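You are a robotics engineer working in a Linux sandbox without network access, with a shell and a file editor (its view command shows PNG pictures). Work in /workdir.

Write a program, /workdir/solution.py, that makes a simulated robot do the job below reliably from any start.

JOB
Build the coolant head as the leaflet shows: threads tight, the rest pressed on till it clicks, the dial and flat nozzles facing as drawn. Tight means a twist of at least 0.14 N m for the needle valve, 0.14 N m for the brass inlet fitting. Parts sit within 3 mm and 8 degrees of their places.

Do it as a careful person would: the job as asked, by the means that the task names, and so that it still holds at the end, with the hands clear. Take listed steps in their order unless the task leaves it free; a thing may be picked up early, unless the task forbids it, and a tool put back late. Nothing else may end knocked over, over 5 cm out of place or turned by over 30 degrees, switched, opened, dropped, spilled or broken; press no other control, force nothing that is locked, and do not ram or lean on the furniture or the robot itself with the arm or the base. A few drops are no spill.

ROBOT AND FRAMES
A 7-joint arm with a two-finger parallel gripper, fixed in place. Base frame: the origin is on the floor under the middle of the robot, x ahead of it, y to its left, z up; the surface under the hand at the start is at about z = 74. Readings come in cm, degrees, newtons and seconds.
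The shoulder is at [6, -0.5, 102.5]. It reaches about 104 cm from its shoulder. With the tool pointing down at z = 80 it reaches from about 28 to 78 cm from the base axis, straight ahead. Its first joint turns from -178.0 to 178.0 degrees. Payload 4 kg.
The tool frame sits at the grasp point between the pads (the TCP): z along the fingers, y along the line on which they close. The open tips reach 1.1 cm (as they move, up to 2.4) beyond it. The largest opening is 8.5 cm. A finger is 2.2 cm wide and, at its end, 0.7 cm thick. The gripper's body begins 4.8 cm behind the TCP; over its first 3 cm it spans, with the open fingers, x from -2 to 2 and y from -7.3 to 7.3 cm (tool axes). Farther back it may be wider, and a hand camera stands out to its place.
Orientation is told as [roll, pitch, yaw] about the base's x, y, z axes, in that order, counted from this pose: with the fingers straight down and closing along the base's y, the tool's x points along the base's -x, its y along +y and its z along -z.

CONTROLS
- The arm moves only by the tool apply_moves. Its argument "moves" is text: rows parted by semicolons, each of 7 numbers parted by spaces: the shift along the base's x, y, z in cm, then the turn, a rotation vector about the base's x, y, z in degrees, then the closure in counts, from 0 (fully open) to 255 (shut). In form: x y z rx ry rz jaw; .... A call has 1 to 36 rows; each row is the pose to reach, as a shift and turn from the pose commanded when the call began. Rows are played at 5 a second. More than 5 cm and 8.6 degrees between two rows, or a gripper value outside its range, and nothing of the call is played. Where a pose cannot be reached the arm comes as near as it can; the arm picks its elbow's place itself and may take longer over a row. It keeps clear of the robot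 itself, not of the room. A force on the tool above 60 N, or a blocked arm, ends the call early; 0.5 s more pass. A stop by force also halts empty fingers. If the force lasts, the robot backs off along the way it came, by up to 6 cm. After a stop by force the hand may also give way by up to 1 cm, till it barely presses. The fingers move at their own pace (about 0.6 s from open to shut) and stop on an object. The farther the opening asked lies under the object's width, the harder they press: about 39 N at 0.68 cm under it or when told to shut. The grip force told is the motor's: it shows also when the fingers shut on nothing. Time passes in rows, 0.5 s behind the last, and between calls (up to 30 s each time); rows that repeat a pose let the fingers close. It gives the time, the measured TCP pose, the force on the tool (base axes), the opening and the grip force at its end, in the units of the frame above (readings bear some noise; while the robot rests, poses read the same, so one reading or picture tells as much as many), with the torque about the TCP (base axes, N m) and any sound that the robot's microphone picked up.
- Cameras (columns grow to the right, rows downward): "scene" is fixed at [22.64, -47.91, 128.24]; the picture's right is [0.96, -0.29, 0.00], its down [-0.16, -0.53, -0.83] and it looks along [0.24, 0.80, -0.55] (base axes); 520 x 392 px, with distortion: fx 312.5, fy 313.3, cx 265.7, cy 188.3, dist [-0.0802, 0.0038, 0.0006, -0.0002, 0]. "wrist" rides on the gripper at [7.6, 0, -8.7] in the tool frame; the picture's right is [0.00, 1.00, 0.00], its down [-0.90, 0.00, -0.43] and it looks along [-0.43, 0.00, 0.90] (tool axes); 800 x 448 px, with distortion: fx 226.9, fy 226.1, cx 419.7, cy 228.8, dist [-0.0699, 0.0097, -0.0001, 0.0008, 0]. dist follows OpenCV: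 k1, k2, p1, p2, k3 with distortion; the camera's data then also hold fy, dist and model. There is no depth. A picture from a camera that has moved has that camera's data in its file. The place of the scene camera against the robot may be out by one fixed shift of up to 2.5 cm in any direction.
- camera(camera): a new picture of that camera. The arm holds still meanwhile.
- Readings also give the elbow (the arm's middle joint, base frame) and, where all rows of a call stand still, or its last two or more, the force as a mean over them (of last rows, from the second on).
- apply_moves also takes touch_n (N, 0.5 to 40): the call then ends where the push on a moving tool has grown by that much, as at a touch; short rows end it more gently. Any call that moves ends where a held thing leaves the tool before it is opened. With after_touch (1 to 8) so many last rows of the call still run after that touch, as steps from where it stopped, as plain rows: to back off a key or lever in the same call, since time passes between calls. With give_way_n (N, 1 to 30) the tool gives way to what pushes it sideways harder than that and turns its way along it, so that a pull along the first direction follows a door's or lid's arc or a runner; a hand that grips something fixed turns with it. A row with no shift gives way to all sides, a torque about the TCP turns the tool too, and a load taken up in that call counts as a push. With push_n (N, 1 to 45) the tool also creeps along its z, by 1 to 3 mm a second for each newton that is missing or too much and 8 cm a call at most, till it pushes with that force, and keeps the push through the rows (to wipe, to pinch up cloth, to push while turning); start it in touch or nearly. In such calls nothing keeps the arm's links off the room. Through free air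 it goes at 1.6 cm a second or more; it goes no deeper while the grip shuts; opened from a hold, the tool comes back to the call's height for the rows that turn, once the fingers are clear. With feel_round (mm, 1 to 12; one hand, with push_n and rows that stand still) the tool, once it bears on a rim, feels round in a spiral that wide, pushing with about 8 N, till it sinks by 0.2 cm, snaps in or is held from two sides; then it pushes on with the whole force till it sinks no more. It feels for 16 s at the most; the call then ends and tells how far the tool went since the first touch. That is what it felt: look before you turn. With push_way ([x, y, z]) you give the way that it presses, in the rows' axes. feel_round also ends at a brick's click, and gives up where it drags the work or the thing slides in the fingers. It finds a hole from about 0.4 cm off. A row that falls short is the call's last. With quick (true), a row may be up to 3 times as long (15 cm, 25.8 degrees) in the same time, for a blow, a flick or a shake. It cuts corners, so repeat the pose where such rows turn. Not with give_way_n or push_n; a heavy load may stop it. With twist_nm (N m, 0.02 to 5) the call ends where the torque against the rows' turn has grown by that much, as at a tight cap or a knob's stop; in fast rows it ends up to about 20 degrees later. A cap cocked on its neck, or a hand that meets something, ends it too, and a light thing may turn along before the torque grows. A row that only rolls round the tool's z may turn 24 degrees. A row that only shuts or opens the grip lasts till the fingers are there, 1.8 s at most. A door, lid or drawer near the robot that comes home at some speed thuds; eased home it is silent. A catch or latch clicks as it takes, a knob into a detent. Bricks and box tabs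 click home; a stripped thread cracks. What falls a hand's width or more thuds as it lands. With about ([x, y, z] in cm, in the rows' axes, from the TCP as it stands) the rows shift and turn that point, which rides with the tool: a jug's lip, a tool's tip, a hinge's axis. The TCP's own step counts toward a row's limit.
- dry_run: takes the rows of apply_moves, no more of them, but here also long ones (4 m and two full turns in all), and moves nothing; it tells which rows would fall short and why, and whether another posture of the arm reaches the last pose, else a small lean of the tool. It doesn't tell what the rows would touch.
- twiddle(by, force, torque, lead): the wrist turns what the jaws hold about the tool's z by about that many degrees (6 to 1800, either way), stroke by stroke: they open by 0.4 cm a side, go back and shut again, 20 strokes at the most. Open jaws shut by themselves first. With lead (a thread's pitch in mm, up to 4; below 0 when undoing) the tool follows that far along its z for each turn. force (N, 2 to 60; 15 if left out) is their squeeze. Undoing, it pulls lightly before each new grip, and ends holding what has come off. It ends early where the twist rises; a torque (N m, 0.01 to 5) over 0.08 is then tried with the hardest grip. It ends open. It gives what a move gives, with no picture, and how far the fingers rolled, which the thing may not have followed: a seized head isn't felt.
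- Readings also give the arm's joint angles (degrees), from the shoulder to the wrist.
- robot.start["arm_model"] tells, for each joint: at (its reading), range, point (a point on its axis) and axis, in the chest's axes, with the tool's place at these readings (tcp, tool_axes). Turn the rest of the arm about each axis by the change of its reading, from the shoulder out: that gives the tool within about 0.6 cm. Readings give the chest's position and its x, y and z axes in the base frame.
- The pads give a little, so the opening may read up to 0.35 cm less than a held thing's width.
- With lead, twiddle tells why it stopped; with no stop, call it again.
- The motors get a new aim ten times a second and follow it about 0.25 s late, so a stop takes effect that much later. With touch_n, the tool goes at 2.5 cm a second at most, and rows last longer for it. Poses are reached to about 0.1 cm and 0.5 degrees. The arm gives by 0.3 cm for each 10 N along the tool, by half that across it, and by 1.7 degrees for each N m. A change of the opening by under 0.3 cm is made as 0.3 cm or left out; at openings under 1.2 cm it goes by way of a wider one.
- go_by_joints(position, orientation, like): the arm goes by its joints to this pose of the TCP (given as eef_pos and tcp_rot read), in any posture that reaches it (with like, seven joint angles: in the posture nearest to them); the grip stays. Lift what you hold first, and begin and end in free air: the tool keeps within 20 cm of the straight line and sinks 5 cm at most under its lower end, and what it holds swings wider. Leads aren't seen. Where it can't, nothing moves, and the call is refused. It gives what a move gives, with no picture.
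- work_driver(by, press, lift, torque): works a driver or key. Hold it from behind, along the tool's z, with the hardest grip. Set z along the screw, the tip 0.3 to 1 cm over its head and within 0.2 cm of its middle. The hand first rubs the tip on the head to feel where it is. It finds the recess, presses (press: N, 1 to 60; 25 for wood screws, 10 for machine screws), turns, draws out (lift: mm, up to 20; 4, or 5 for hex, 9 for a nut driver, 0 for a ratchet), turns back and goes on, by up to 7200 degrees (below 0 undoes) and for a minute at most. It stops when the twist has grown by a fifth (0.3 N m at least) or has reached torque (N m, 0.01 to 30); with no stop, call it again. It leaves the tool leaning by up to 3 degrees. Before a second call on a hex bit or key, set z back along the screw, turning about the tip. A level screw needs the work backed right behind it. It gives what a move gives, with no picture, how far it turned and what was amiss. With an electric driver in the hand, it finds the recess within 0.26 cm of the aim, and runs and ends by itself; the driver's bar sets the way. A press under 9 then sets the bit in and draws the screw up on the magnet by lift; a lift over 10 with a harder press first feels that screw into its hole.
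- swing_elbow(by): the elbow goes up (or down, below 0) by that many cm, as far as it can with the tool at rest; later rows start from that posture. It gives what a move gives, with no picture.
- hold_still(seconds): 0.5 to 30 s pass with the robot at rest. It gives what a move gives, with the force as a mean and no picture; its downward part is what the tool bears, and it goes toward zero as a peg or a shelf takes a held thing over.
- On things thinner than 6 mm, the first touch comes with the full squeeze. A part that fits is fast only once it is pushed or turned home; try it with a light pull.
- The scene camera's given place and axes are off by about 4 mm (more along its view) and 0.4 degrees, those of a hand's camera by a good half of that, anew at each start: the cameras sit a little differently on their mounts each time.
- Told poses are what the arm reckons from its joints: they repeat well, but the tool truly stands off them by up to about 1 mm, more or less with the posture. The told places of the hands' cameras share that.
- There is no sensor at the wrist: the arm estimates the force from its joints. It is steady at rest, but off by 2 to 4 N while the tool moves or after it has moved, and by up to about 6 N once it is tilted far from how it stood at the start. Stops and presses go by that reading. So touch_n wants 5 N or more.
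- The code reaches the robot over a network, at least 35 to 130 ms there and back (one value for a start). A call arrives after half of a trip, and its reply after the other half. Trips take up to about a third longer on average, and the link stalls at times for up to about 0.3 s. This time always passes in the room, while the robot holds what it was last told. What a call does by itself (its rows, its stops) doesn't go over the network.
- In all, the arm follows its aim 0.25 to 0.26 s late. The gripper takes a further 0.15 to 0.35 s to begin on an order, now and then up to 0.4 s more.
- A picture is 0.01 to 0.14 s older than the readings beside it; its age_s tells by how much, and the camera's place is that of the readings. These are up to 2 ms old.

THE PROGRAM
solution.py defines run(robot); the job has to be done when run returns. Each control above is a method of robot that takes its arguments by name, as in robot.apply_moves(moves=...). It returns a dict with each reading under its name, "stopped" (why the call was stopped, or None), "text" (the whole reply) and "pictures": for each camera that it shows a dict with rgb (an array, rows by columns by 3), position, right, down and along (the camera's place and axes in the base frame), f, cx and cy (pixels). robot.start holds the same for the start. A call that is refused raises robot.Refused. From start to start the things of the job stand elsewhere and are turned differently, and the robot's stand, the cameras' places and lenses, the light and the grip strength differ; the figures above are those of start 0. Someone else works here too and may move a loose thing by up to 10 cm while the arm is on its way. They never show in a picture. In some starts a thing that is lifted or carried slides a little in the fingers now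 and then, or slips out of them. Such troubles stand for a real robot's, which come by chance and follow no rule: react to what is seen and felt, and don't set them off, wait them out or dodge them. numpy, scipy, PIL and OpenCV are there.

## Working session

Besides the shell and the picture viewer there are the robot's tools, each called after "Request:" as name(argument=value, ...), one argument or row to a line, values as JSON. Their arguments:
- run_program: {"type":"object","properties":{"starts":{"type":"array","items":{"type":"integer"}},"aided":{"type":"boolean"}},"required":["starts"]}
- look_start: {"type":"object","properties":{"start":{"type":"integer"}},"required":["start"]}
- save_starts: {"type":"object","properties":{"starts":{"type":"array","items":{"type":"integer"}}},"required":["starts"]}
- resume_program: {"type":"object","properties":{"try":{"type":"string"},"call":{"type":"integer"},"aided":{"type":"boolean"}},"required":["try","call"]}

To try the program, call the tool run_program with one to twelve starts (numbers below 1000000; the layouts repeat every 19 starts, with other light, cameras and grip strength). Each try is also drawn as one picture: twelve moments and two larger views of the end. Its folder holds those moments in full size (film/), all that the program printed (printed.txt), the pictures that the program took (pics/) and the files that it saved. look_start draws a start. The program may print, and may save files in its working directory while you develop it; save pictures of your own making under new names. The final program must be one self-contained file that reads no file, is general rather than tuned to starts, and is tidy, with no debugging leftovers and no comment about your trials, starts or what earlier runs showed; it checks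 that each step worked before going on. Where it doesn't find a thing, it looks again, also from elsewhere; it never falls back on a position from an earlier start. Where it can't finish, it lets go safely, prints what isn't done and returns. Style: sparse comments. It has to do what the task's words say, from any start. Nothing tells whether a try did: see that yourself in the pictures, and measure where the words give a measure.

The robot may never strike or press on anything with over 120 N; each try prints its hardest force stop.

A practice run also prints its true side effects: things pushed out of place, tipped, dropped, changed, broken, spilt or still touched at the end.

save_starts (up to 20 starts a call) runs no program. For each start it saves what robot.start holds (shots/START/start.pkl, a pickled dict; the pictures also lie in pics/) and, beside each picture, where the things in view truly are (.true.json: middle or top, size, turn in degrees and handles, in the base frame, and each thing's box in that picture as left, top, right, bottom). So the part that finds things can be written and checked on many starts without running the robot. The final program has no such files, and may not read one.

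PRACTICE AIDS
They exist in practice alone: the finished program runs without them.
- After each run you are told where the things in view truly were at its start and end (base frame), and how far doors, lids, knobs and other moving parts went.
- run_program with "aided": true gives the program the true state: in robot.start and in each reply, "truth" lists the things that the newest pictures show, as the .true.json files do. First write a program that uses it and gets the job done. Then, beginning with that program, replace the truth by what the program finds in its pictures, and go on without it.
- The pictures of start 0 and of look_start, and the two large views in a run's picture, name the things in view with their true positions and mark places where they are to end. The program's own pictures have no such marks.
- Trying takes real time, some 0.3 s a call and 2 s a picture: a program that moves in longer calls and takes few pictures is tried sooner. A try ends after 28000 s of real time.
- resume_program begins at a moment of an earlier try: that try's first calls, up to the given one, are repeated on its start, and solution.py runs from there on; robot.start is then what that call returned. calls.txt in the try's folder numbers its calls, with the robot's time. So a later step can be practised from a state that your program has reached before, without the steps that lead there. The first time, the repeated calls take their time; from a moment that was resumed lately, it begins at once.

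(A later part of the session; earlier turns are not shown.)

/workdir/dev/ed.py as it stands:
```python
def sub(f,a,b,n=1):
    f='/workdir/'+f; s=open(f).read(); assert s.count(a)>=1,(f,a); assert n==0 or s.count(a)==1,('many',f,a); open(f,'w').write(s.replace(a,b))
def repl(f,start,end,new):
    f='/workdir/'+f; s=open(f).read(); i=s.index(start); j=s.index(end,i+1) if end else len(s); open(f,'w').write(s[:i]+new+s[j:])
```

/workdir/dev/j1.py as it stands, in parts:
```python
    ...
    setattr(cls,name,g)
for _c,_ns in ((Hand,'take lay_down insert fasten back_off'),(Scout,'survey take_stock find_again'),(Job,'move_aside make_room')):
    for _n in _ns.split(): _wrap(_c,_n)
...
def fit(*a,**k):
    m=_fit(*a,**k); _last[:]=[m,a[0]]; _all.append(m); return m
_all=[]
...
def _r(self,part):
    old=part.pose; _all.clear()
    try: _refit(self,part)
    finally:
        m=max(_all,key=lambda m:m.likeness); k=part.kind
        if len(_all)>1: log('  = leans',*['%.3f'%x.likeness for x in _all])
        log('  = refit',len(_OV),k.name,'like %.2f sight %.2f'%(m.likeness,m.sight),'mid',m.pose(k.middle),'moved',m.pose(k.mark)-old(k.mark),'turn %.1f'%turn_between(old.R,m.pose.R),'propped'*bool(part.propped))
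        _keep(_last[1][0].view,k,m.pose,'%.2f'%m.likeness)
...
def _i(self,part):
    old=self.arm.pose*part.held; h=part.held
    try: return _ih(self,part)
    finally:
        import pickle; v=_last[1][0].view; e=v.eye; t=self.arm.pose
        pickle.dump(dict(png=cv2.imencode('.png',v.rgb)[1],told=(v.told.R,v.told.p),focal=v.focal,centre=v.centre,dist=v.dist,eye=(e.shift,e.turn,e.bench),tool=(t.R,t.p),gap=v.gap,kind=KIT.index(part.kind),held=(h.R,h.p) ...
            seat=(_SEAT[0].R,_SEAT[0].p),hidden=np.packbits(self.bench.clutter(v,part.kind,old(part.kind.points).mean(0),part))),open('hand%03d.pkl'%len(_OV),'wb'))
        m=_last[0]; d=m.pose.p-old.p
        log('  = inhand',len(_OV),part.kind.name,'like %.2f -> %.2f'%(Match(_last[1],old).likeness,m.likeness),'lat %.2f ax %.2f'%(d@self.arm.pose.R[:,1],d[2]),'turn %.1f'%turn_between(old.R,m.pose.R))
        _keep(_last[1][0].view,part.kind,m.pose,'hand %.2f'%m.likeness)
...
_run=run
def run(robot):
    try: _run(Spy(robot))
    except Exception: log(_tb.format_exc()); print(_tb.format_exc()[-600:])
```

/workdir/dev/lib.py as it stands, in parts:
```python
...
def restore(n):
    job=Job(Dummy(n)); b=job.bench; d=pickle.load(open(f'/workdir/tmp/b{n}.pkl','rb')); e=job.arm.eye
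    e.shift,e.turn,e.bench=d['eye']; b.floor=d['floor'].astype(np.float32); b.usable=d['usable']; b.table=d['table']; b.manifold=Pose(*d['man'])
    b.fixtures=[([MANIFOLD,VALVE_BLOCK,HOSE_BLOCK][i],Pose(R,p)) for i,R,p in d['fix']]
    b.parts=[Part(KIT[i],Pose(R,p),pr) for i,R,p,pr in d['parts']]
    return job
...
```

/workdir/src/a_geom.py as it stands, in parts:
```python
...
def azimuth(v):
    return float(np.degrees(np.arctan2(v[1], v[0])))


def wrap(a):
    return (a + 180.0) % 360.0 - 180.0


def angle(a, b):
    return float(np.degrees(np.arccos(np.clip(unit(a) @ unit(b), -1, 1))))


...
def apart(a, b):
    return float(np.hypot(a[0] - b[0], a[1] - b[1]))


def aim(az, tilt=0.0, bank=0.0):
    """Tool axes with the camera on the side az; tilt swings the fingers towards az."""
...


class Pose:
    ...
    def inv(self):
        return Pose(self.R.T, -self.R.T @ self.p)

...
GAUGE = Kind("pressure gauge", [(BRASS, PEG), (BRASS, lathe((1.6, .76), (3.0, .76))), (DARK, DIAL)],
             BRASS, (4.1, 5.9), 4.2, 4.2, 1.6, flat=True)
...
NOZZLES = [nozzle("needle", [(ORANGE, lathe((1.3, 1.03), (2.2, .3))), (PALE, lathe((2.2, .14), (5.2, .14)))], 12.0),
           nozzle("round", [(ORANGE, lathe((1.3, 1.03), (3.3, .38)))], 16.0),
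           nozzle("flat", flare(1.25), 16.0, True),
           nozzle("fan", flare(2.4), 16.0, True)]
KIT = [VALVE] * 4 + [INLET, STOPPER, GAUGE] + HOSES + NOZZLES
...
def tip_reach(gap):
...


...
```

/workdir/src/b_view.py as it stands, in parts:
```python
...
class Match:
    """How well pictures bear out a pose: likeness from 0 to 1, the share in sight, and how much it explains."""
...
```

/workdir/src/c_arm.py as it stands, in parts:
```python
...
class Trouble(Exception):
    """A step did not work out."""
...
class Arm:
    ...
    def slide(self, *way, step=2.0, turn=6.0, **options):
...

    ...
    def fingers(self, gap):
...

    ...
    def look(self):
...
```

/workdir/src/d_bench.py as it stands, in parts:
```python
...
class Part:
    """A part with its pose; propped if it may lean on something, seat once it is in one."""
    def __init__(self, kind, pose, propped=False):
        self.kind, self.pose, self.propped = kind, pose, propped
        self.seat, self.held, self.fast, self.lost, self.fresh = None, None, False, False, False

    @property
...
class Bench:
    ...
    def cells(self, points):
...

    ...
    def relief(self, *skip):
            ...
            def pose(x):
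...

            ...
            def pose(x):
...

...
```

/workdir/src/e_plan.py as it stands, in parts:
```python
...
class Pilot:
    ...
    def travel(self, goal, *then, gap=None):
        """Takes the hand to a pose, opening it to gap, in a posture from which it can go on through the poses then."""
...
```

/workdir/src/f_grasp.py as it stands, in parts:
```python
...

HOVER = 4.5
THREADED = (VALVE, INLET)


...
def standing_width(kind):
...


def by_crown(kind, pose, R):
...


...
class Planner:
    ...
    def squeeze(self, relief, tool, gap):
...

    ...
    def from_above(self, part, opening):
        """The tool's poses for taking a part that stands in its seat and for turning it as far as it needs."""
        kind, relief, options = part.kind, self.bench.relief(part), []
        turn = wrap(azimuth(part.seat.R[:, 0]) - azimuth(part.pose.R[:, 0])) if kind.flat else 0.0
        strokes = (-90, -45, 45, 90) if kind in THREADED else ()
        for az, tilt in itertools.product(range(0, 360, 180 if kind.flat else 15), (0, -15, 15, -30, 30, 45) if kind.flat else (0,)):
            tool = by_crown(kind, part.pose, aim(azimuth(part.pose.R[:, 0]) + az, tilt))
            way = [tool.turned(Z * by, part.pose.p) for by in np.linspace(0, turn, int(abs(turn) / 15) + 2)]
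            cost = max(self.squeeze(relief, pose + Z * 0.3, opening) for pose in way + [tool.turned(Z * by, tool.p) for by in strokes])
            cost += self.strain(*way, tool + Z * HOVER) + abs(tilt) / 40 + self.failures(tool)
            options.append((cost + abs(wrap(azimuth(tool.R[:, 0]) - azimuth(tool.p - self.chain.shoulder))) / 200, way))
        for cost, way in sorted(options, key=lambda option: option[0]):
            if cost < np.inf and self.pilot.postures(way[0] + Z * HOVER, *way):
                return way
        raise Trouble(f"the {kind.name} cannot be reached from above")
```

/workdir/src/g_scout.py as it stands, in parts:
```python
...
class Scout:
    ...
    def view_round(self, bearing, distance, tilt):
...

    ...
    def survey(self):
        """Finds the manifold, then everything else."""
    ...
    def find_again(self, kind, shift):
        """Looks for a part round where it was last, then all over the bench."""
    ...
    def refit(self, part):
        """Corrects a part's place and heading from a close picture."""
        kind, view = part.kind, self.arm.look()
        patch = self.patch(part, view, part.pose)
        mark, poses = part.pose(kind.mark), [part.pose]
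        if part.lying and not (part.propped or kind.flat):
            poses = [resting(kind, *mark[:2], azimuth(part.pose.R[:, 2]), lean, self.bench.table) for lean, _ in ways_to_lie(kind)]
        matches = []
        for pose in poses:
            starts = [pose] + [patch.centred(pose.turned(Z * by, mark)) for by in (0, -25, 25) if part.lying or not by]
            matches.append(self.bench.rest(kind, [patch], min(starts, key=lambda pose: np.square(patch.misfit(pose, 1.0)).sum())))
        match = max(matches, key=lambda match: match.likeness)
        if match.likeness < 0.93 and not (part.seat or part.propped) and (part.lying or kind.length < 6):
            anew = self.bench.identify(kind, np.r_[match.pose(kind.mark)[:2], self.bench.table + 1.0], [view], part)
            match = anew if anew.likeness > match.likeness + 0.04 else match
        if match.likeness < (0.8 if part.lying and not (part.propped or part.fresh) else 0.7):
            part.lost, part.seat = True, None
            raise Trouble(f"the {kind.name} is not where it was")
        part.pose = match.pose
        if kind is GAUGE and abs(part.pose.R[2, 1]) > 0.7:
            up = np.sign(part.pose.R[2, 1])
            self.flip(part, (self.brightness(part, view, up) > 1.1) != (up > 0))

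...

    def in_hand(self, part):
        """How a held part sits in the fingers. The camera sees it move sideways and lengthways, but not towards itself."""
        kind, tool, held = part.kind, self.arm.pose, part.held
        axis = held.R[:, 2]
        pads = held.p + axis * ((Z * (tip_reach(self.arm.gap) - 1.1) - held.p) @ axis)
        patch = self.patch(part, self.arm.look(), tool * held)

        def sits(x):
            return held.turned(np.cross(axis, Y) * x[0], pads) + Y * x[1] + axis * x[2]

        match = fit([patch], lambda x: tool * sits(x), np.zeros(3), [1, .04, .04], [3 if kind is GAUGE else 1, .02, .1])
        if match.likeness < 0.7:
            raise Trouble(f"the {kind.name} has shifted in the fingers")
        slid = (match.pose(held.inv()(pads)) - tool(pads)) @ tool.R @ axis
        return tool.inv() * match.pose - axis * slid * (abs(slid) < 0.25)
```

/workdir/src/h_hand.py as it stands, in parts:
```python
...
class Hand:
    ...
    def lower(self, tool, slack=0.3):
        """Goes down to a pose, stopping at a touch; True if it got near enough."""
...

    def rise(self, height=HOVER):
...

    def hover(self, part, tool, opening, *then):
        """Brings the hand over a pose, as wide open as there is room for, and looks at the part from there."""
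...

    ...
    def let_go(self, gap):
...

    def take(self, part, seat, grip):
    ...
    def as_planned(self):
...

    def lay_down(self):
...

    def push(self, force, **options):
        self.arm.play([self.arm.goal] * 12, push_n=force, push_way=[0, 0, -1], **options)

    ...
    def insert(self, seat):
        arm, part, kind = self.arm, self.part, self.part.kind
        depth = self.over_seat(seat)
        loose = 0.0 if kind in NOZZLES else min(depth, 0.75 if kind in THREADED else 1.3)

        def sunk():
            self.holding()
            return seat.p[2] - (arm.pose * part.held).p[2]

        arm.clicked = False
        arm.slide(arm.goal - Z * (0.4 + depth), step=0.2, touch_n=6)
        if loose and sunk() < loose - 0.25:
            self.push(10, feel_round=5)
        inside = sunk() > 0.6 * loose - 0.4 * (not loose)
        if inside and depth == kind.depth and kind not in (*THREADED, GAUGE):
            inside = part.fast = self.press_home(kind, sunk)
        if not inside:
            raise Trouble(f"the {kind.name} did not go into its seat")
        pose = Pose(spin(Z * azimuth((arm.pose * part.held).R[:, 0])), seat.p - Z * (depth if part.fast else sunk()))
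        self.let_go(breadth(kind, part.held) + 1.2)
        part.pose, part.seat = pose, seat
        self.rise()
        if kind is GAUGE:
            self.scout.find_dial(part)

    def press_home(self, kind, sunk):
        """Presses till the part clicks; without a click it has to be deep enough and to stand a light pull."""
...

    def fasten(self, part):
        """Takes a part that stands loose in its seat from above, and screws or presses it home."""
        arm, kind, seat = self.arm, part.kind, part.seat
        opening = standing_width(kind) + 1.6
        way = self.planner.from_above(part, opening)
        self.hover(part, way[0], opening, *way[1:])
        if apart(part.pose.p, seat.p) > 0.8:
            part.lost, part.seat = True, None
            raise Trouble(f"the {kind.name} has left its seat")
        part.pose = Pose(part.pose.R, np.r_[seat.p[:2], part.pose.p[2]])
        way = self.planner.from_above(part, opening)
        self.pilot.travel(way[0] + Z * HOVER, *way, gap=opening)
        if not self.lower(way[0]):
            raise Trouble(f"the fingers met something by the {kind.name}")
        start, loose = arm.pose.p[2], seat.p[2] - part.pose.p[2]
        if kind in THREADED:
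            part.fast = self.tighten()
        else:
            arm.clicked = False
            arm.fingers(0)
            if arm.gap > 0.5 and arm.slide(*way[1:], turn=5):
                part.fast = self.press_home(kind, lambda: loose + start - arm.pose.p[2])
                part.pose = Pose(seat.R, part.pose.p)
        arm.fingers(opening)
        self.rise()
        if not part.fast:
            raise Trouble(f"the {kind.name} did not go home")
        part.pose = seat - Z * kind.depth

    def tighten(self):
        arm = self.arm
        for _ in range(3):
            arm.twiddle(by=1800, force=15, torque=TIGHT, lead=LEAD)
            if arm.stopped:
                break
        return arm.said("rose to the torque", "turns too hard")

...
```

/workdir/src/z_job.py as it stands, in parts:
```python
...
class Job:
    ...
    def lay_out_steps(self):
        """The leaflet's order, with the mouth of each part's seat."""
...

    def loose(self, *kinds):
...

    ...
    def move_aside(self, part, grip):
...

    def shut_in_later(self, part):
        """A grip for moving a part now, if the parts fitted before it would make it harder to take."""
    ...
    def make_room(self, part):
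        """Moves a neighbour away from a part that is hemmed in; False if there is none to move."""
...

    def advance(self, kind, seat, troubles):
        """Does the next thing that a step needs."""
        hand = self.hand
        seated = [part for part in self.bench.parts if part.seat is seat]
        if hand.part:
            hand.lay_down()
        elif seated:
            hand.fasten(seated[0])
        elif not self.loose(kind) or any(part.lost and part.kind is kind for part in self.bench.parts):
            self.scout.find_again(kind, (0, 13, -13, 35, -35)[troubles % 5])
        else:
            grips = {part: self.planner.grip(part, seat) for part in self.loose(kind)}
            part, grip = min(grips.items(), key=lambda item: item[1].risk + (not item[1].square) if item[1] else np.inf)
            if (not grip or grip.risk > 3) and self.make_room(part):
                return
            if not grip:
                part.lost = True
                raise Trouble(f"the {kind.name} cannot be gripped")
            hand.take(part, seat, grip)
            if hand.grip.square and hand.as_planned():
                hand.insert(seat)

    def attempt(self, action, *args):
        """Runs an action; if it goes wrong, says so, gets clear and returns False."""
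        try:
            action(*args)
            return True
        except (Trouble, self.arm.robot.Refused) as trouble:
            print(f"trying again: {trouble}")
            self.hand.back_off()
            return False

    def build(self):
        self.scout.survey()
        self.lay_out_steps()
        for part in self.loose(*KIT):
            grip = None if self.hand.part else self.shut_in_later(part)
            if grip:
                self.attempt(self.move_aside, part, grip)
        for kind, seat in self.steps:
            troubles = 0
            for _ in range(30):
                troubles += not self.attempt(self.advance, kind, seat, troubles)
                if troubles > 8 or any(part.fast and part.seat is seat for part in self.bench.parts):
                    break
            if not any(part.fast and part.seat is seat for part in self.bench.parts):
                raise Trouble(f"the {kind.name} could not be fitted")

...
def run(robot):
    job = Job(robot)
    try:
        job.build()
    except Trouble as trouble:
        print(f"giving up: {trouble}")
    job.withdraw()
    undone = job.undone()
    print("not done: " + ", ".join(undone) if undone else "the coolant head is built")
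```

View /workdir/tmp/v.png

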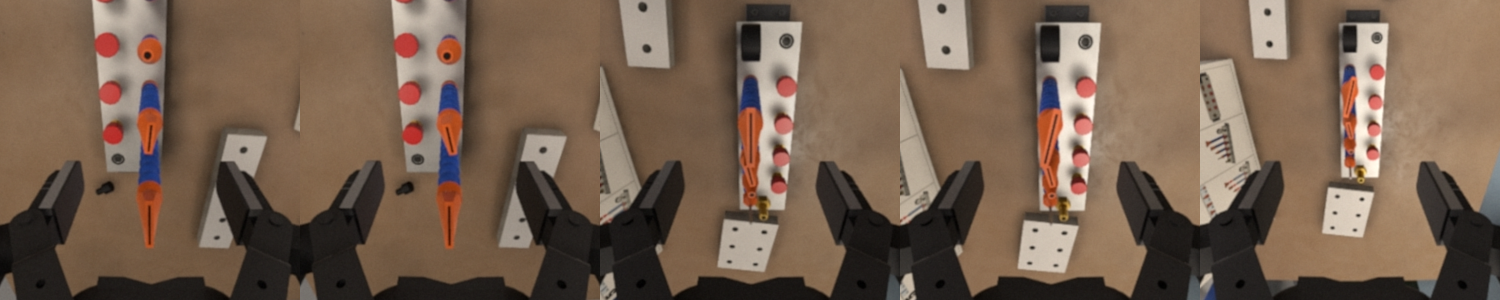

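```bash
cd /workdir && cat > tmp/e.py <<'E'
exec(open('/workdir/dev/ed.py').read())
repl('src/g_scout.py','    def in_hand(',None,'''    def in_hand(self, part):
        """How a held part sits in the fingers. A tilt towards the camera shows, but too faintly to be allowed for."""
        kind, tool, held = part.kind, self.arm.pose, part.held
        axis = held.R[:, 2]
        pads = held.p + axis * ((Z * (tip_reach(self.arm.gap) - 1.1) - held.p) @ axis)
        patch = self.patch(part, self.arm.look(), tool * held)

        def sits(x):
            return tool * (held.turned(np.cross(axis, Y) * x[0] + Y * x[3], pads) + Y * x[1] + axis * x[2])

        tilted, match = (fit([patch], sits, np.zeros(4), [1, .04, .04, 2], [3 if kind is GAUGE else 1, .02, .1, give]) for give in (3, .001))
        if match.likeness < 0.7 or (kind not in NOZZLES and tilted.likeness > match.likeness + 0.04):
            part.doubts += 1
            if part.doubts < 3:
                raise Trouble(f"the {kind.name} has shifted in the fingers")
            return held
        slid = (match.pose(held.inv()(pads)) - tool(pads)) @ tool.R @ axis
        return tool.inv() * match.pose - axis * slid * (abs(slid) < 0.25)
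''')
sub('src/g_scout.py','part.lost, part.seat = True, None\n','part.lose()\n')
sub('src/d_bench.py','''        self.seat, self.held, self.fast, self.lost, self.fresh = None, None, False, False, False
''','''        self.seat, self.held, self.doubts = None, None, 0
        self.fast = self.lost = self.fresh = False

    def lose(self):
        self.lost, self.seat, self.fast = True, None, False
''')
sub('src/h_hand.py','part.lost, part.seat = True, None\n','part.lose()\n')
sub('src/h_hand.py','part.lost = True\n','part.lose()\n')
sub('src/z_job.py','part.lost = True\n','part.lose()\n')
sub('src/h_hand.py','''        if not inside:
''','''        if not part.fast and (not inside or sunk() > loose + 0.6 or apart((arm.pose * part.held).p, seat.p) > 0.55):
''')
repl('src/h_hand.py','    def fasten(','    def tighten(','''    def come_down_on(self, part, opening):
        """Brings the open fingers round a part that stands in its seat; returns the poses that turn it to face its way."""
        kind, seat = part.kind, part.seat
        way = self.planner.from_above(part, opening)
        self.hover(part, way[0], opening, *way[1:])
        if apart(part.pose.p, seat.p) > 0.8:
            part.lose()
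            raise Trouble(f"the {kind.name} has left its seat")
        part.pose = Pose(part.pose.R, np.r_[seat.p[:2], part.pose.p[2]])
        way = self.planner.from_above(part, opening)
        self.pilot.travel(way[0] + Z * HOVER, *way, gap=opening)
        if not self.lower(way[0]):
            self.planner.tried.append(way[0])
            raise Trouble(f"the fingers met something by the {kind.name}")
        return way[1:]

    def pinch_and_turn(self, way):
        self.arm.fingers(0)
        return self.arm.gap > 0.5 and self.arm.slide(*way, turn=5)

    def fasten(self, part):
        """Takes a part that stands loose in its seat from above, and screws or presses it home."""
        arm, kind, seat = self.arm, part.kind, part.seat
        opening = standing_width(kind) + 1.6
        way = self.come_down_on(part, opening)
        start, loose, arm.clicked = arm.pose.p[2], seat.p[2] - part.pose.p[2], False
        if kind in THREADED:
            part.fast = self.tighten()
        elif self.pinch_and_turn(way):
            part.fast = self.press_home(kind, lambda: loose + start - arm.pose.p[2])
            part.pose = Pose(seat.R, part.pose.p)
        arm.fingers(opening)
        self.rise()
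        if not part.fast:
            raise Trouble(f"the {kind.name} did not go home")
        part.pose = seat - Z * kind.depth

    def square_up(self, part):
        """Pinches a flat nozzle's faces, which lines it up with the pads, and turns it to face as drawn."""
        turned = self.pinch_and_turn(self.come_down_on(part, 3.2)) and self.arm.gap < 1.6
        self.arm.fingers(3.2)
        self.rise()
        if not turned:
            raise Trouble(f"the {part.kind.name} could not be turned")
        part.pose = part.seat - Z * part.kind.depth

''')
sub('src/f_grasp.py','''        strokes = (-90''','''        if kind in NOZZLES:
            turn = wrap(2 * turn) / 2
        strokes = (-90''')
sub('src/f_grasp.py','''            tool = by_crown(kind, part.pose, aim(azimuth(part.pose.R[:, 0]) + az, tilt))
            way''','''            tool = by_crown(kind, part.pose, aim(azimuth(part.pose.R[:, 0]) + az, tilt)) + Z * FLARE * (kind in NOZZLES)
            way''')
sub('src/f_grasp.py','HOVER = 4.5\n','HOVER = 4.5\nFLARE = 2.1\n')
repl('src/z_job.py','    def advance(','    def attempt(','''    def stray(self):
        """A part that has fallen on to the manifold, with a grip for it."""
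        for part in self.loose(*KIT):
            points = part.pose(part.kind.points)
            floor = self.bench.floor[self.bench.cells(points)]
            if ((points[:, 2] > floor) & (floor > self.bench.table + 3)).any():
                grip = self.planner.grip(part, None)
                if grip:
                    return part, grip
        return None

    def advance(self, kind, seat, troubles):
        """Does the next thing that a step needs."""
        hand = self.hand
        seated = [part for part in self.bench.parts if part.seat is seat]
        if hand.part:
            hand.lay_down()
        elif seated:
            hand.fasten(seated[0])
        elif not self.loose(kind) or any(part.lost and part.kind is kind for part in self.bench.parts):
            self.scout.find_again(kind, (0, 13, -13, 35, -35)[troubles % 5])
        elif stray := self.stray():
            self.move_aside(*stray)
        else:
            grips = {part: self.planner.grip(part, seat) for part in self.loose(kind)}
            part, grip = min(grips.items(), key=lambda item: item[1].risk + (not item[1].square) if item[1] else np.inf)
            if (not grip or grip.risk > 3) and self.make_room(part):
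                return
            if not grip:
                part.lose()
                raise Trouble(f"the {kind.name} cannot be gripped")
            hand.take(part, seat, grip)
            if hand.grip.square and hand.as_planned():
                hand.insert(seat)

''')
repl('src/z_job.py','    def build(','def run(','''    def fitted(self, seat):
        return next((part for part in self.bench.parts if part.fast and part.seat is seat), None)

    def complete(self, kind, seat):
        troubles = 0
        for _ in range(40):
            if self.fitted(seat):
                return
            troubles += not self.attempt(self.advance, kind, seat, troubles)
            if troubles > 10:
                break
        raise Trouble(f"the {kind.name} could not be fitted")

    def build(self):
        self.scout.survey()
        self.lay_out_steps()
        for part in self.loose(*KIT):
            grip = None if self.hand.part else self.shut_in_later(part)
            if grip:
                self.attempt(self.move_aside, part, grip)
        for _ in range(3):
            for kind, seat in self.steps:
                self.complete(kind, seat)
            if all([self.attempt(self.hand.square_up, self.fitted(seat)) for _, seat in self.steps[:-3:-1]]):
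                return
        raise Trouble("the flat nozzles may not face as drawn")

    def withdraw(self):
        for _ in range(3):
            if self.hand.part:
                self.attempt(self.hand.lay_down)
        if self.hand.part:
            self.attempt(self.hand.set_down_here)
        if self.bench.manifold:
            self.scout.view_round(azimuth(self.bench.manifold.p - self.bench.shoulder) - 30, 47, 10)


''')
sub('src/h_hand.py','    def push(','''    def set_down_here(self):
        self.lower(self.arm.goal - Z * (self.arm.goal.p[2] - self.bench.table))
        self.let_go(self.arm.gap + 1.6)
        self.rise()

    def push(''')
sub('src/z_job.py','''    except Trouble as trouble:
        print(f"giving up''','''    except (Trouble, robot.Refused) as trouble:
        print(f"giving up''')
sub('dev/j1.py',"'take lay_down insert fasten back_off'","'take lay_down insert fasten back_off square_up'")
sub('dev/j1.py',"'like %.2f -> %.2f'%(Match(_last[1],old).likeness,m.likeness)","'like %.2f -> %.2f (%.2f)'%(Match(_last[1],old).likeness,m.likeness,_all[-2].likeness)")
sub('dev/j1.py',"m=max(_all,key=lambda m:m.likeness); k=part.kind\n        if len(_all)>1:","m=next((m for m in _all if m.pose is part.pose),max(_all,key=lambda m:m.likeness)); k=part.kind\n        if len(_all)>2 or len(_all)==2 and _all[1].likeness>_all[0].likeness:")
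E
python3 tmp/e.py; cat tmp/p1.py; sh dev/mk.sh j1
```

```text
exec(open('dev/lib.py').read())
def seats(b):
    ports=[b.manifold*Pose(spin(Z*90),h) for h in MANIFOLD.holes]
    return [*ports[1:5],ports[0],ports[5],ports[10],*ports[6:10],*[p+Z*(h.length-h.depth) for p,h in zip(ports[6:10],HOSES)]]
def desc(part,g): 
    rel=angle(g.held.R[:,2]*[1,1,1],Y); return f'{g.risk:.1f} t{angle(g.tool.R[:,2],-Z):.0f}'+('' if g.square else f' a{min(rel,180-rel):.0f} w{g.width:.1f}')
for n in map(int,sys.argv[1:]):
    job=restore(n); b=job.bench; pl=Planner(job.pilot); out=[]; t=time.time()
    first={id(p):pl.grip(p,None) for p in b.parts if p.kind in NOZZLES and abs(b.manifold.inv()(p.middle)[0])<12 and abs(b.manifold.inv()(p.middle)[1])<22}
    for kind,seat in zip(KIT,seats(b)):
        part=[p for p in b.parts if p.kind is kind and not p.seat][0]; s=kind.name[:2]+kind.name.split()[-1][:3]+':'
        for hop in range(3):
            g=pl.grip(part,seat)
            if (g is None or g.risk>2) and first.get(id(part)) and not hop: s+='<first '+desc(part,first[id(part)])+'>'
            if g is None: s+=f'NONE d{apart(part.middle,b.shoulder):.0f} rel{wrap(azimuth(part.pose.R[:,2])-azimuth(part.middle-b.shoulder)):.0f}'; break
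            if g.square:
                if g.risk>1.2 or g.cost>2.5: s+=f'[{desc(part,g)} c{g.cost:.1f}]'
                break
            s+=f'({desc(part,g)})' if g.risk>1.2 else '()'
            try: tool=pl.laying(part,g)
            except Trouble: s+='NOLAY'; break
            p=tool*g.held; part.pose=resting(kind,*p(kind.mark)[:2],azimuth(p.R[:,2]),kind.lean,b.table); part.propped=False
        else: s+='LOOP'
        part.seat=seat; part.pose=(pl.seating(part,g,seat)[1]*g.held if g and g.square else seat)-Z*(kind.depth-.3)
        if kind not in NOZZLES+HOSES[1:]:
            try:
                w=pl.from_above(part,standing_width(kind)+1.6)
                if kind is GAUGE: s+=f'turn{len(w)*15-22} t{angle(w[0].R[:,2],-Z):.0f}'
            except Trouble: s+='NOTOP'
        part.pose=seat-Z*kind.depth
        if s[-1]!=':': out.append(s)
    print(n,round(time.time()-t),*out,flush=True)
19:38:12
```

```bash
cd /workdir && cat > tmp/p3.py <<'E'
exec(open('dev/lib.py').read())
for n in range(19,38):
    job=restore(n); b=job.bench; job.lay_out_steps(); b.parts=[]
    for k,s in job.steps: p=Part(k,s-Z*k.depth); p.seat=s; b.parts.append(p)
    o=[]
    for p in b.parts[-2:]:
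        try: w=job.planner.from_above(p,3.2); o.append('t%.0f az%.0f sq%.1f'%(angle(w[0].R[:,2],-Z),azimuth(w[0].R[:,0]),job.planner.squeeze(b.relief(p),w[0],3.2)))
        except Trouble: o.append('NO')
    print(n,o,end='; ')
E
python3 tmp/p3.py
```

```text
19 ['t0 az90 sq0.0', 't0 az90 sq0.0']; 20 ['t0 az90 sq0.0', 't0 az90 sq0.0']; 21 ['t0 az-90 sq0.0', 't0 az-90 sq0.0']; 22 ['t0 az90 sq0.0', 't0 az90 sq0.0']; 23 ['t0 az90 sq0.0', 't0 az-90 sq0.0']; 24 ['t0 az90 sq0.0', 't0 az90 sq0.0']; 25 ['t0 az90 sq0.0', 't0 az90 sq0.0']; 26 ['t0 az90 sq0.0', 't0 az90 sq0.0']; 27 ['t0 az90 sq0.0', 't0 az90 sq0.0']; 28 ['t0 az-90 sq0.0', 't0 az-90 sq0.0']; 29 ['t0 az90 sq0.0', 't0 az90 sq0.0']; 30 ['t0 az90 sq0.0', 't0 az90 sq0.0']; 31 ['t0 az90 sq0.0', 't0 az90 sq0.0']; 32 ['t0 az90 sq0.0', 't0 az90 sq0.0']; 33 ['t0 az90 sq0.0', 't0 az-90 sq0.0']; 34 ['t0 az90 sq0.0', 't0 az90 sq0.0']; 35 ['t0 az45 sq0.0', 't0 az45 sq0.0']; 36 ['t0 az90 sq0.0', 't0 az90 sq0.0']; 37 ['t0 az90 sq0.0', 't0 az90 sq0.0']; 
```

Request:
run_program(
  starts=[47,48,49,50,51,52],
)

```text
start 47: the program ran to its end; ended at 1684 s after 651 calls; force stops 0; side effects: none; picture: runs/026_start47/film.png
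truly, at the start (base frame, cm): needle valve middle [48.4, 23.0, 75.1], turned 155.0 degrees; needle valve middle [68.9, 18.9, 75.1], turned -107.0 degrees; needle valve middle [53.6, 30.0, 75.1], turned 44.0 degrees; needle valve middle [65.7, 34.1, 75.1], turned -122.0 degrees; brass inlet fitting middle [67.3, 14.1, 75.2], turned 97.0 degrees; black stopper middle [70.7, -10.3, 75.0], turned -112.0 degrees; pressure gauge middle [53.5, -49.3, 75.1], turned -61.0 degrees; stub coolant hose middle [72.7, -57.9, 75.0], turned 154.0 degrees; short coolant hose middle [71.7, -26.2, 79.6], turned -90.0 degrees; medium coolant hose middle [71.8, -40.6, 81.1], turned -90.0 degrees; long coolant hose middle [71.8, -31.0, 82.5], turned -90.0 degrees; needle nozzle middle [63.7, -12.0, 74.7], turned 33.0 degrees; round nozzle middle [46.3, -55.2, 74.9], turned -93.0 degrees; flat nozzle middle [55.9, -34.4, 74.8], turned 35.0 degrees; fan nozzle middle [46.7, -37.7, 74.8], turned 147.0 degrees
truly, at the end (base frame, cm): needle valve middle [54.2, -1.9, 78.3], turned 150.0 degrees; needle valve middle [54.2, -18.1, 78.3], turned -122.0 degrees; needle valve middle [54.2, -7.3, 78.3], turned -107.0 degrees; needle valve middle [54.2, -12.7, 78.3], turned -141.0 degrees; brass inlet fitting middle [56.5, 3.5, 78.8], turned 152.0 degrees; black stopper middle [54.2, -23.5, 77.4], turned 169.0 degrees; pressure gauge middle [58.8, -23.5, 79.4], turned -90.0 degrees; stub coolant hose middle [58.8, -1.9, 79.2], turned -48.0 degrees; short coolant hose middle [58.8, -7.3, 80.7], turned -26.0 degrees; medium coolant hose middle [58.8, -12.7, 82.1], turned -60.0 degrees; long coolant hose middle [58.8, -18.1, 83.6], turned -29.0 degrees; needle nozzle middle [58.7, -1.9, 84.3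], turned 136.0 degrees; round nozzle middle [58.8, -7.3, 86.3], turned 105.0 degrees; flat nozzle middle [58.8, -12.7, 89.4], turned 90.0 degrees; fan nozzle middle [58.8, -18.1, 92.3], turned 90.0 degrees; hose block middle [71.8, -31.0, 75.2], turned -90.0 degrees
trying again: there is no clear way for the hand
trying again: there is no clear way for the hand
trying again: there is no clear way for the hand
trying again: the fan nozzle has shifted in the fingers
the coolant head is built

start 48: the program ran to its end; ended at 2196 s after 885 calls; force stops 0; side effects: none; picture: runs/026_start48/film.png
truly, at the start (base frame, cm): needle valve middle [58.2, 31.3, 75.1], turned 90.0 degrees; needle valve middle [45.5, 23.8, 75.1], turned -124.0 degrees; needle valve middle [41.6, 49.8, 75.1], turned 101.0 degrees; needle valve middle [67.7, 50.9, 75.1], turned -140.0 degrees; brass inlet fitting middle [42.5, 44.0, 75.2], turned 4.0 degrees; black stopper middle [71.5, 68.3, 75.0], turned 127.0 degrees; pressure gauge middle [73.3, 7.3, 75.1], turned 19.0 degrees; stub coolant hose middle [41.4, -24.1, 75.0], turned -60.0 degrees; short coolant hose middle [58.5, 5.5, 79.6], turned -101.0 degrees; medium coolant hose middle [55.8, -8.7, 81.1], turned -101.0 degrees; long coolant hose middle [57.6, 0.8, 82.5], turned -101.0 degrees; needle nozzle middle [78.9, -6.1, 74.7], turned 111.0 degrees; round nozzle middle [66.8, -20.4, 74.9], turned 169.0 degrees; flat nozzle middle [82.1, 11.9, 74.8], turned 173.0 degrees; fan nozzle middle [66.2, 21.2, 74.8], turned 153.0 degrees; hose block middle [57.6, 0.8, 75.2], turned -101.0 degrees
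truly, at the end (base frame, cm): needle valve middle [49.2, 16.9, 78.3], turned -106.0 degrees; needle valve middle [49.2, 22.3, 78.3], turned -130.0 degrees; needle valve middle [49.2, 33.1, 78.3], turned -148.0 degrees; needle valve middle [49.2, 27.7, 78.3], turned -145.0 degrees; brass inlet fitting middle [51.5, 38.5, 78.8], turned -131.0 degrees; black stopper middle [49.2, 11.5, 77.4], turned -93.0 degrees; pressure gauge middle [53.8, 11.5, 79.4], turned -90.0 degrees; stub coolant hose middle [53.8, 33.1, 79.2], turned -49.0 degrees; short coolant hose middle [53.8, 27.7, 80.7], turned 3.0 degrees; medium coolant hose middle [53.8, 22.3, 82.1], turned 109.0 degrees; long coolant hose middle [53.8, 16.9, 83.6], turned 94.0 degrees; needle nozzle middle [53.8, 33.1, 84.3], turned -170.0 degrees; round nozzle middle [53.8, 27.7, 86.3], turned 171.0 degrees; flat nozzle middle [53.8, 22.3, 89.4], turned 91.0 degrees; fan nozzle middle [53.8, 16.9, 92.3], turned 90.0 degrees; hose block middle [57.6, 0.8, 75.2], turned -101.0 degrees
trying again: the hand was stopped on its way
trying again: the stopper did not go into its seat
trying again: the hand was stopped on its way
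trying again: the stopper did not go into its seat
trying again: the stub hose did not go into its seat
trying again: the stub hose did not go into its seat
trying again: the fan nozzle slipped out
the coolant head is built

start 49: the program ran to its end; ended at 1587 s after 592 calls; force stops 0; side effects: none; picture: runs/026_start49/film.png
truly, at the start (base frame, cm): needle valve middle [63.3, 22.2, 75.1], turned 155.0 degrees; needle valve middle [74.8, 16.5, 75.1], turned 87.0 degrees; needle valve middle [67.6, 6.8, 75.1], turned 136.0 degrees; needle valve middle [72.1, 46.1, 75.1], turned 40.0 degrees; brass inlet fitting middle [48.3, 35.2, 75.2], turned 93.0 degrees; black stopper middle [41.1, 48.5, 75.0], turned -10.0 degrees; pressure gauge middle [41.2, -17.7, 75.1], turned 14.0 degrees; stub coolant hose middle [73.6, -8.2, 75.0], turned -52.0 degrees; short coolant hose middle [66.0, -8.4, 79.6], turned -91.0 degrees; medium coolant hose middle [65.9, -22.8, 81.1], turned -91.0 degrees; long coolant hose middle [66.0, -13.2, 82.5], turned -91.0 degrees; needle nozzle middle [40.4, -7.5, 74.7], turned 89.0 degrees; round nozzle middle [84.8, -21.4, 74.9], turned -73.0 degrees; flat nozzle middle [41.5, 9.7, 74.8], turned -16.0 degrees; fan nozzle middle [46.3, -7.4, 74.8], turned 160.0 degrees; hose block middle [66.0, -13.2, 75.2], turned -91.0 degrees
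truly, at the end (base frame, cm): needle valve middle [54.2, 1.9, 78.3], turned -109.0 degrees; needle valve middle [54.2, 18.1, 78.3], turned -153.0 degrees; needle valve middle [54.2, 7.3, 78.3], turned -135.0 degrees; needle valve middle [54.2, 12.7, 78.3], turned -106.0 degrees; brass inlet fitting middle [56.5, 23.5, 78.8], turned 149.0 degrees; black stopper middle [54.2, -3.5, 77.4], turned -133.0 degrees; pressure gauge middle [58.8, -3.5, 79.4], turned -90.0 degrees; stub coolant hose middle [58.8, 18.1, 79.2], turned -56.0 degrees; short coolant hose middle [58.8, 12.7, 80.7], turned -2.0 degrees; medium coolant hose middle [58.8, 7.3, 82.1], turned 121.0 degrees; long coolant hose middle [58.8, 1.9, 83.6], turned 90.0 degrees; needle nozzle middle [58.7, 18.1, 84.3], turned 145.0 degrees; round nozzle middle [58.8, 12.7, 86.3], turned 115.0 degrees; flat nozzle middle [58.8, 7.3, 89.4], turned 91.0 degrees; fan nozzle middle [58.8, 1.9, 92.3], turned 90.0 degrees; hose block middle [66.0, -13.2, 75.2], turned -91.0 degrees
trying again: there is no clear way for the hand
trying again: there is no clear way for the hand
the coolant head is built

start 50: the program ran to its end; ended at 1772 s after 726 calls; force stops 0; side effects: none; picture: runs/026_start50/film.png
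truly, at the start (base frame, cm): needle valve middle [43.8, 52.9, 75.1], turned 24.0 degrees; needle valve middle [42.8, 31.6, 75.1], turned 128.0 degrees; needle valve middle [51.7, 66.1, 75.1], turned 42.0 degrees; needle valve middle [61.1, 41.9, 75.1], turned 159.0 degrees; brass inlet fitting middle [48.5, 45.1, 75.2], turned -27.0 degrees; black stopper middle [41.1, 65.8, 75.0], turned 121.0 degrees; pressure gauge middle [53.5, -11.1, 75.1], turned -159.0 degrees; stub coolant hose middle [41.1, 22.2, 75.0], turned 78.0 degrees; short coolant hose middle [61.6, 6.2, 79.6], turned -90.0 degrees; medium coolant hose middle [61.6, -8.2, 81.1], turned -90.0 degrees; long coolant hose middle [61.6, 1.4, 82.5], turned -90.0 degrees; needle nozzle middle [39.7, -6.9, 74.7], turned -32.0 degrees; round nozzle middle [78.4, -1.9, 74.9], turned -48.0 degrees; flat nozzle middle [52.2, -1.4, 74.8], turned 112.0 degrees; fan nozzle middle [37.8, -18.6, 74.8], turned 5.0 degrees; hose block middle [61.6, 1.4, 75.2], turned -90.0 degrees
truly, at the end (base frame, cm): needle valve middle [49.2, 33.1, 78.3], turned -137.0 degrees; needle valve middle [49.2, 27.7, 78.3], turned -92.0 degrees; needle valve middle [49.2, 16.9, 78.3], turned -128.0 degrees; needle valve middle [49.2, 22.3, 78.3], turned -167.0 degrees; brass inlet fitting middle [51.5, 38.5, 78.8], turned -135.0 degrees; black stopper middle [49.2, 11.5, 77.4], turned -91.0 degrees; pressure gauge middle [53.8, 11.5, 79.4], turned -90.0 degrees; stub coolant hose middle [53.8, 33.1, 79.2], turned -56.0 degrees; short coolant hose middle [53.8, 27.7, 80.7], turned 15.0 degrees; medium coolant hose middle [53.8, 22.3, 82.1], turned -59.0 degrees; long coolant hose middle [53.8, 16.9, 83.6], turned 105.0 degrees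; needle nozzle middle [53.8, 33.1, 84.3], turned -176.0 degrees; round nozzle middle [53.8, 27.7, 86.3], turned 45.0 degrees; flat nozzle middle [53.8, 22.3, 89.4], turned 91.0 degrees; fan nozzle middle [53.8, 16.9, 92.3], turned 90.0 degrees; hose block middle [61.6, 1.4, 75.2], turned -90.0 degrees
trying again: the needle valve slipped out
trying again: the hand was stopped on its way
trying again: the stopper did not go into its seat
trying again: the hand did not get to its place
the coolant head is built

start 51: the program ran to its end; ended at 1968 s after 761 calls; force stops 0; side effects: none; picture: runs/026_start51/film.png
truly, at the start (base frame, cm): needle valve middle [42.7, 35.2, 75.1], turned 118.0 degrees; needle valve middle [63.9, 58.6, 75.1], turned 122.0 degrees; needle valve middle [45.9, 47.9, 75.1], turned 93.0 degrees; needle valve middle [46.9, 56.9, 75.1], turned 135.0 degrees; brass inlet fitting middle [55.5, 54.2, 75.2], turned -147.0 degrees; black stopper middle [56.9, 21.9, 75.0], turned -178.0 degrees; pressure gauge middle [63.6, 15.7, 75.1], turned 2.0 degrees; stub coolant hose middle [66.0, -34.6, 75.0], turned 50.0 degrees; short coolant hose middle [62.9, -2.6, 79.6], turned -96.0 degrees; medium coolant hose middle [61.3, -17.0, 81.1], turned -96.0 degrees; long coolant hose middle [62.3, -7.4, 82.5], turned -96.0 degrees; needle nozzle middle [38.5, -11.1, 74.7], turned 128.0 degrees; round nozzle middle [79.2, -15.9, 74.9], turned -17.0 degrees; flat nozzle middle [51.5, -4.6, 74.8], turned 71.0 degrees; fan nozzle middle [72.8, -6.6, 74.8], turned -7.0 degrees; hose block middle [62.3, -7.4, 75.2], turned -96.0 degrees
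truly, at the end (base frame, cm): needle valve middle [49.2, 12.3, 78.3], turned -115.0 degrees; needle valve middle [49.2, 6.9, 78.3], turned -130.0 degrees; needle valve middle [49.2, 17.7, 78.3], turned -124.0 degrees; needle valve middle [49.2, 23.1, 78.3], turned -167.0 degrees; brass inlet fitting middle [51.5, 28.5, 78.8], turned 153.0 degrees; black stopper middle [49.2, 1.5, 77.4], turned 159.0 degrees; pressure gauge middle [53.8, 1.5, 79.4], turned -90.0 degrees; stub coolant hose middle [53.8, 23.1, 79.2], turned 30.0 degrees; short coolant hose middle [53.8, 17.7, 80.7], turned 3.0 degrees; medium coolant hose middle [53.8, 12.3, 82.1], turned 95.0 degrees; long coolant hose middle [53.8, 6.9, 83.6], turned -81.0 degrees; needle nozzle middle [53.8, 23.2, 84.3], turned 166.0 degrees; round nozzle middle [53.8, 17.7, 86.3], turned -173.0 degrees; flat nozzle middle [53.8, 12.3, 89.4], turned 92.0 degrees; fan nozzle middle [53.8, 6.9, 92.3], turned 90.0 degrees; hose block middle [62.3, -7.4, 75.2], turned -96.0 degrees
trying again: the needle valve did not go into its seat
trying again: the inlet fitting is not where it was
trying again: the hand was stopped on its way
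trying again: the stub hose did not go into its seat
the coolant head is built

start 52: the program ran to its end; ended at 1683 s after 670 calls; force stops 0; side effects: ch hose2 on the floor; picture: runs/026_start52/film.png
truly, at the start (base frame, cm): needle valve middle [43.2, 41.8, 75.1], turned 119.0 degrees; needle valve middle [69.9, 14.7, 75.1], turned -54.0 degrees; needle valve middle [44.4, 35.0, 75.1], turned 146.0 degrees; needle valve middle [67.5, 40.1, 75.1], turned 70.0 degrees; brass inlet fitting middle [52.5, 46.3, 75.2], turned -95.0 degrees; black stopper middle [66.2, -1.9, 75.0], turned 93.0 degrees; pressure gauge middle [62.3, 17.7, 75.1], turned 165.0 degrees; stub coolant hose middle [38.8, 4.9, 75.0], turned -81.0 degrees; short coolant hose middle [62.1, -14.6, 79.6], turned -86.0 degrees; medium coolant hose middle [63.0, -29.0, 81.1], turned -86.0 degrees; long coolant hose middle [62.4, -19.4, 82.5], turned -86.0 degrees; needle nozzle middle [53.8, -22.8, 74.7], turned -137.0 degrees; round nozzle middle [81.1, -11.1, 74.9], turned 22.0 degrees; flat nozzle middle [53.9, -28.4, 74.8], turned -81.0 degrees; fan nozzle middle [63.4, -37.4, 74.8], turned 58.0 degrees; valve block middle [56.0, 34.5, 75.2], turned -90.0 degrees
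truly, at the end (base frame, cm): needle valve middle [49.2, 7.7, 78.3], turned -109.0 degrees; needle valve middle [49.2, -3.1, 78.3], turned -106.0 degrees; needle valve middle [49.2, 13.1, 78.3], turned -104.0 degrees; needle valve middle [49.2, 2.3, 78.3], turned -109.0 degrees; brass inlet fitting middle [51.5, 18.5, 78.8], turned -120.0 degrees; black stopper middle [49.2, -8.5, 77.4], turned -2.0 degrees; pressure gauge middle [53.8, -8.5, 79.4], turned -91.0 degrees; short coolant hose middle [62.1, -14.6, 79.6], turned -86.0 degrees; medium coolant hose middle [63.0, -29.0, 81.1], turned -86.0 degrees; long coolant hose middle [62.4, -19.4, 82.5], turned -86.0 degrees; needle nozzle middle [53.8, -22.8, 74.7], turned -137.0 degrees; round nozzle middle [81.1, -11.1, 74.9], turned 22.0 degrees; flat nozzle middle [53.9, -28.4, 74.8], turned -81.0 degrees; fan nozzle middle [63.4, -37.4, 74.8], turned 58.0 degrees; hose block middle [62.4, -19.4, 75.2], turned -86.0 degrees
trying again: the stopper is not where it was
trying again: the stub hose did not go into its seat
trying again: the hand was stopped on its way
trying again: the stub hose did not go into its seat
trying again: the hand was stopped on its way
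trying again: the stub hose cannot be gripped
trying again: the stub hose is nowhere to be seen
trying again: the stub hose is nowhere to be seen
trying again: the stub hose is nowhere to be seen
trying again: the stub hose is nowhere to be seen
trying again: the stub hose cannot be gripped
trying again: there is no clear way for the hand
giving up: the stub hose could not be fitted
not done: stub hose, short hose, medium hose, long hose, needle nozzle, round nozzle, flat nozzle, fan nozzle
```

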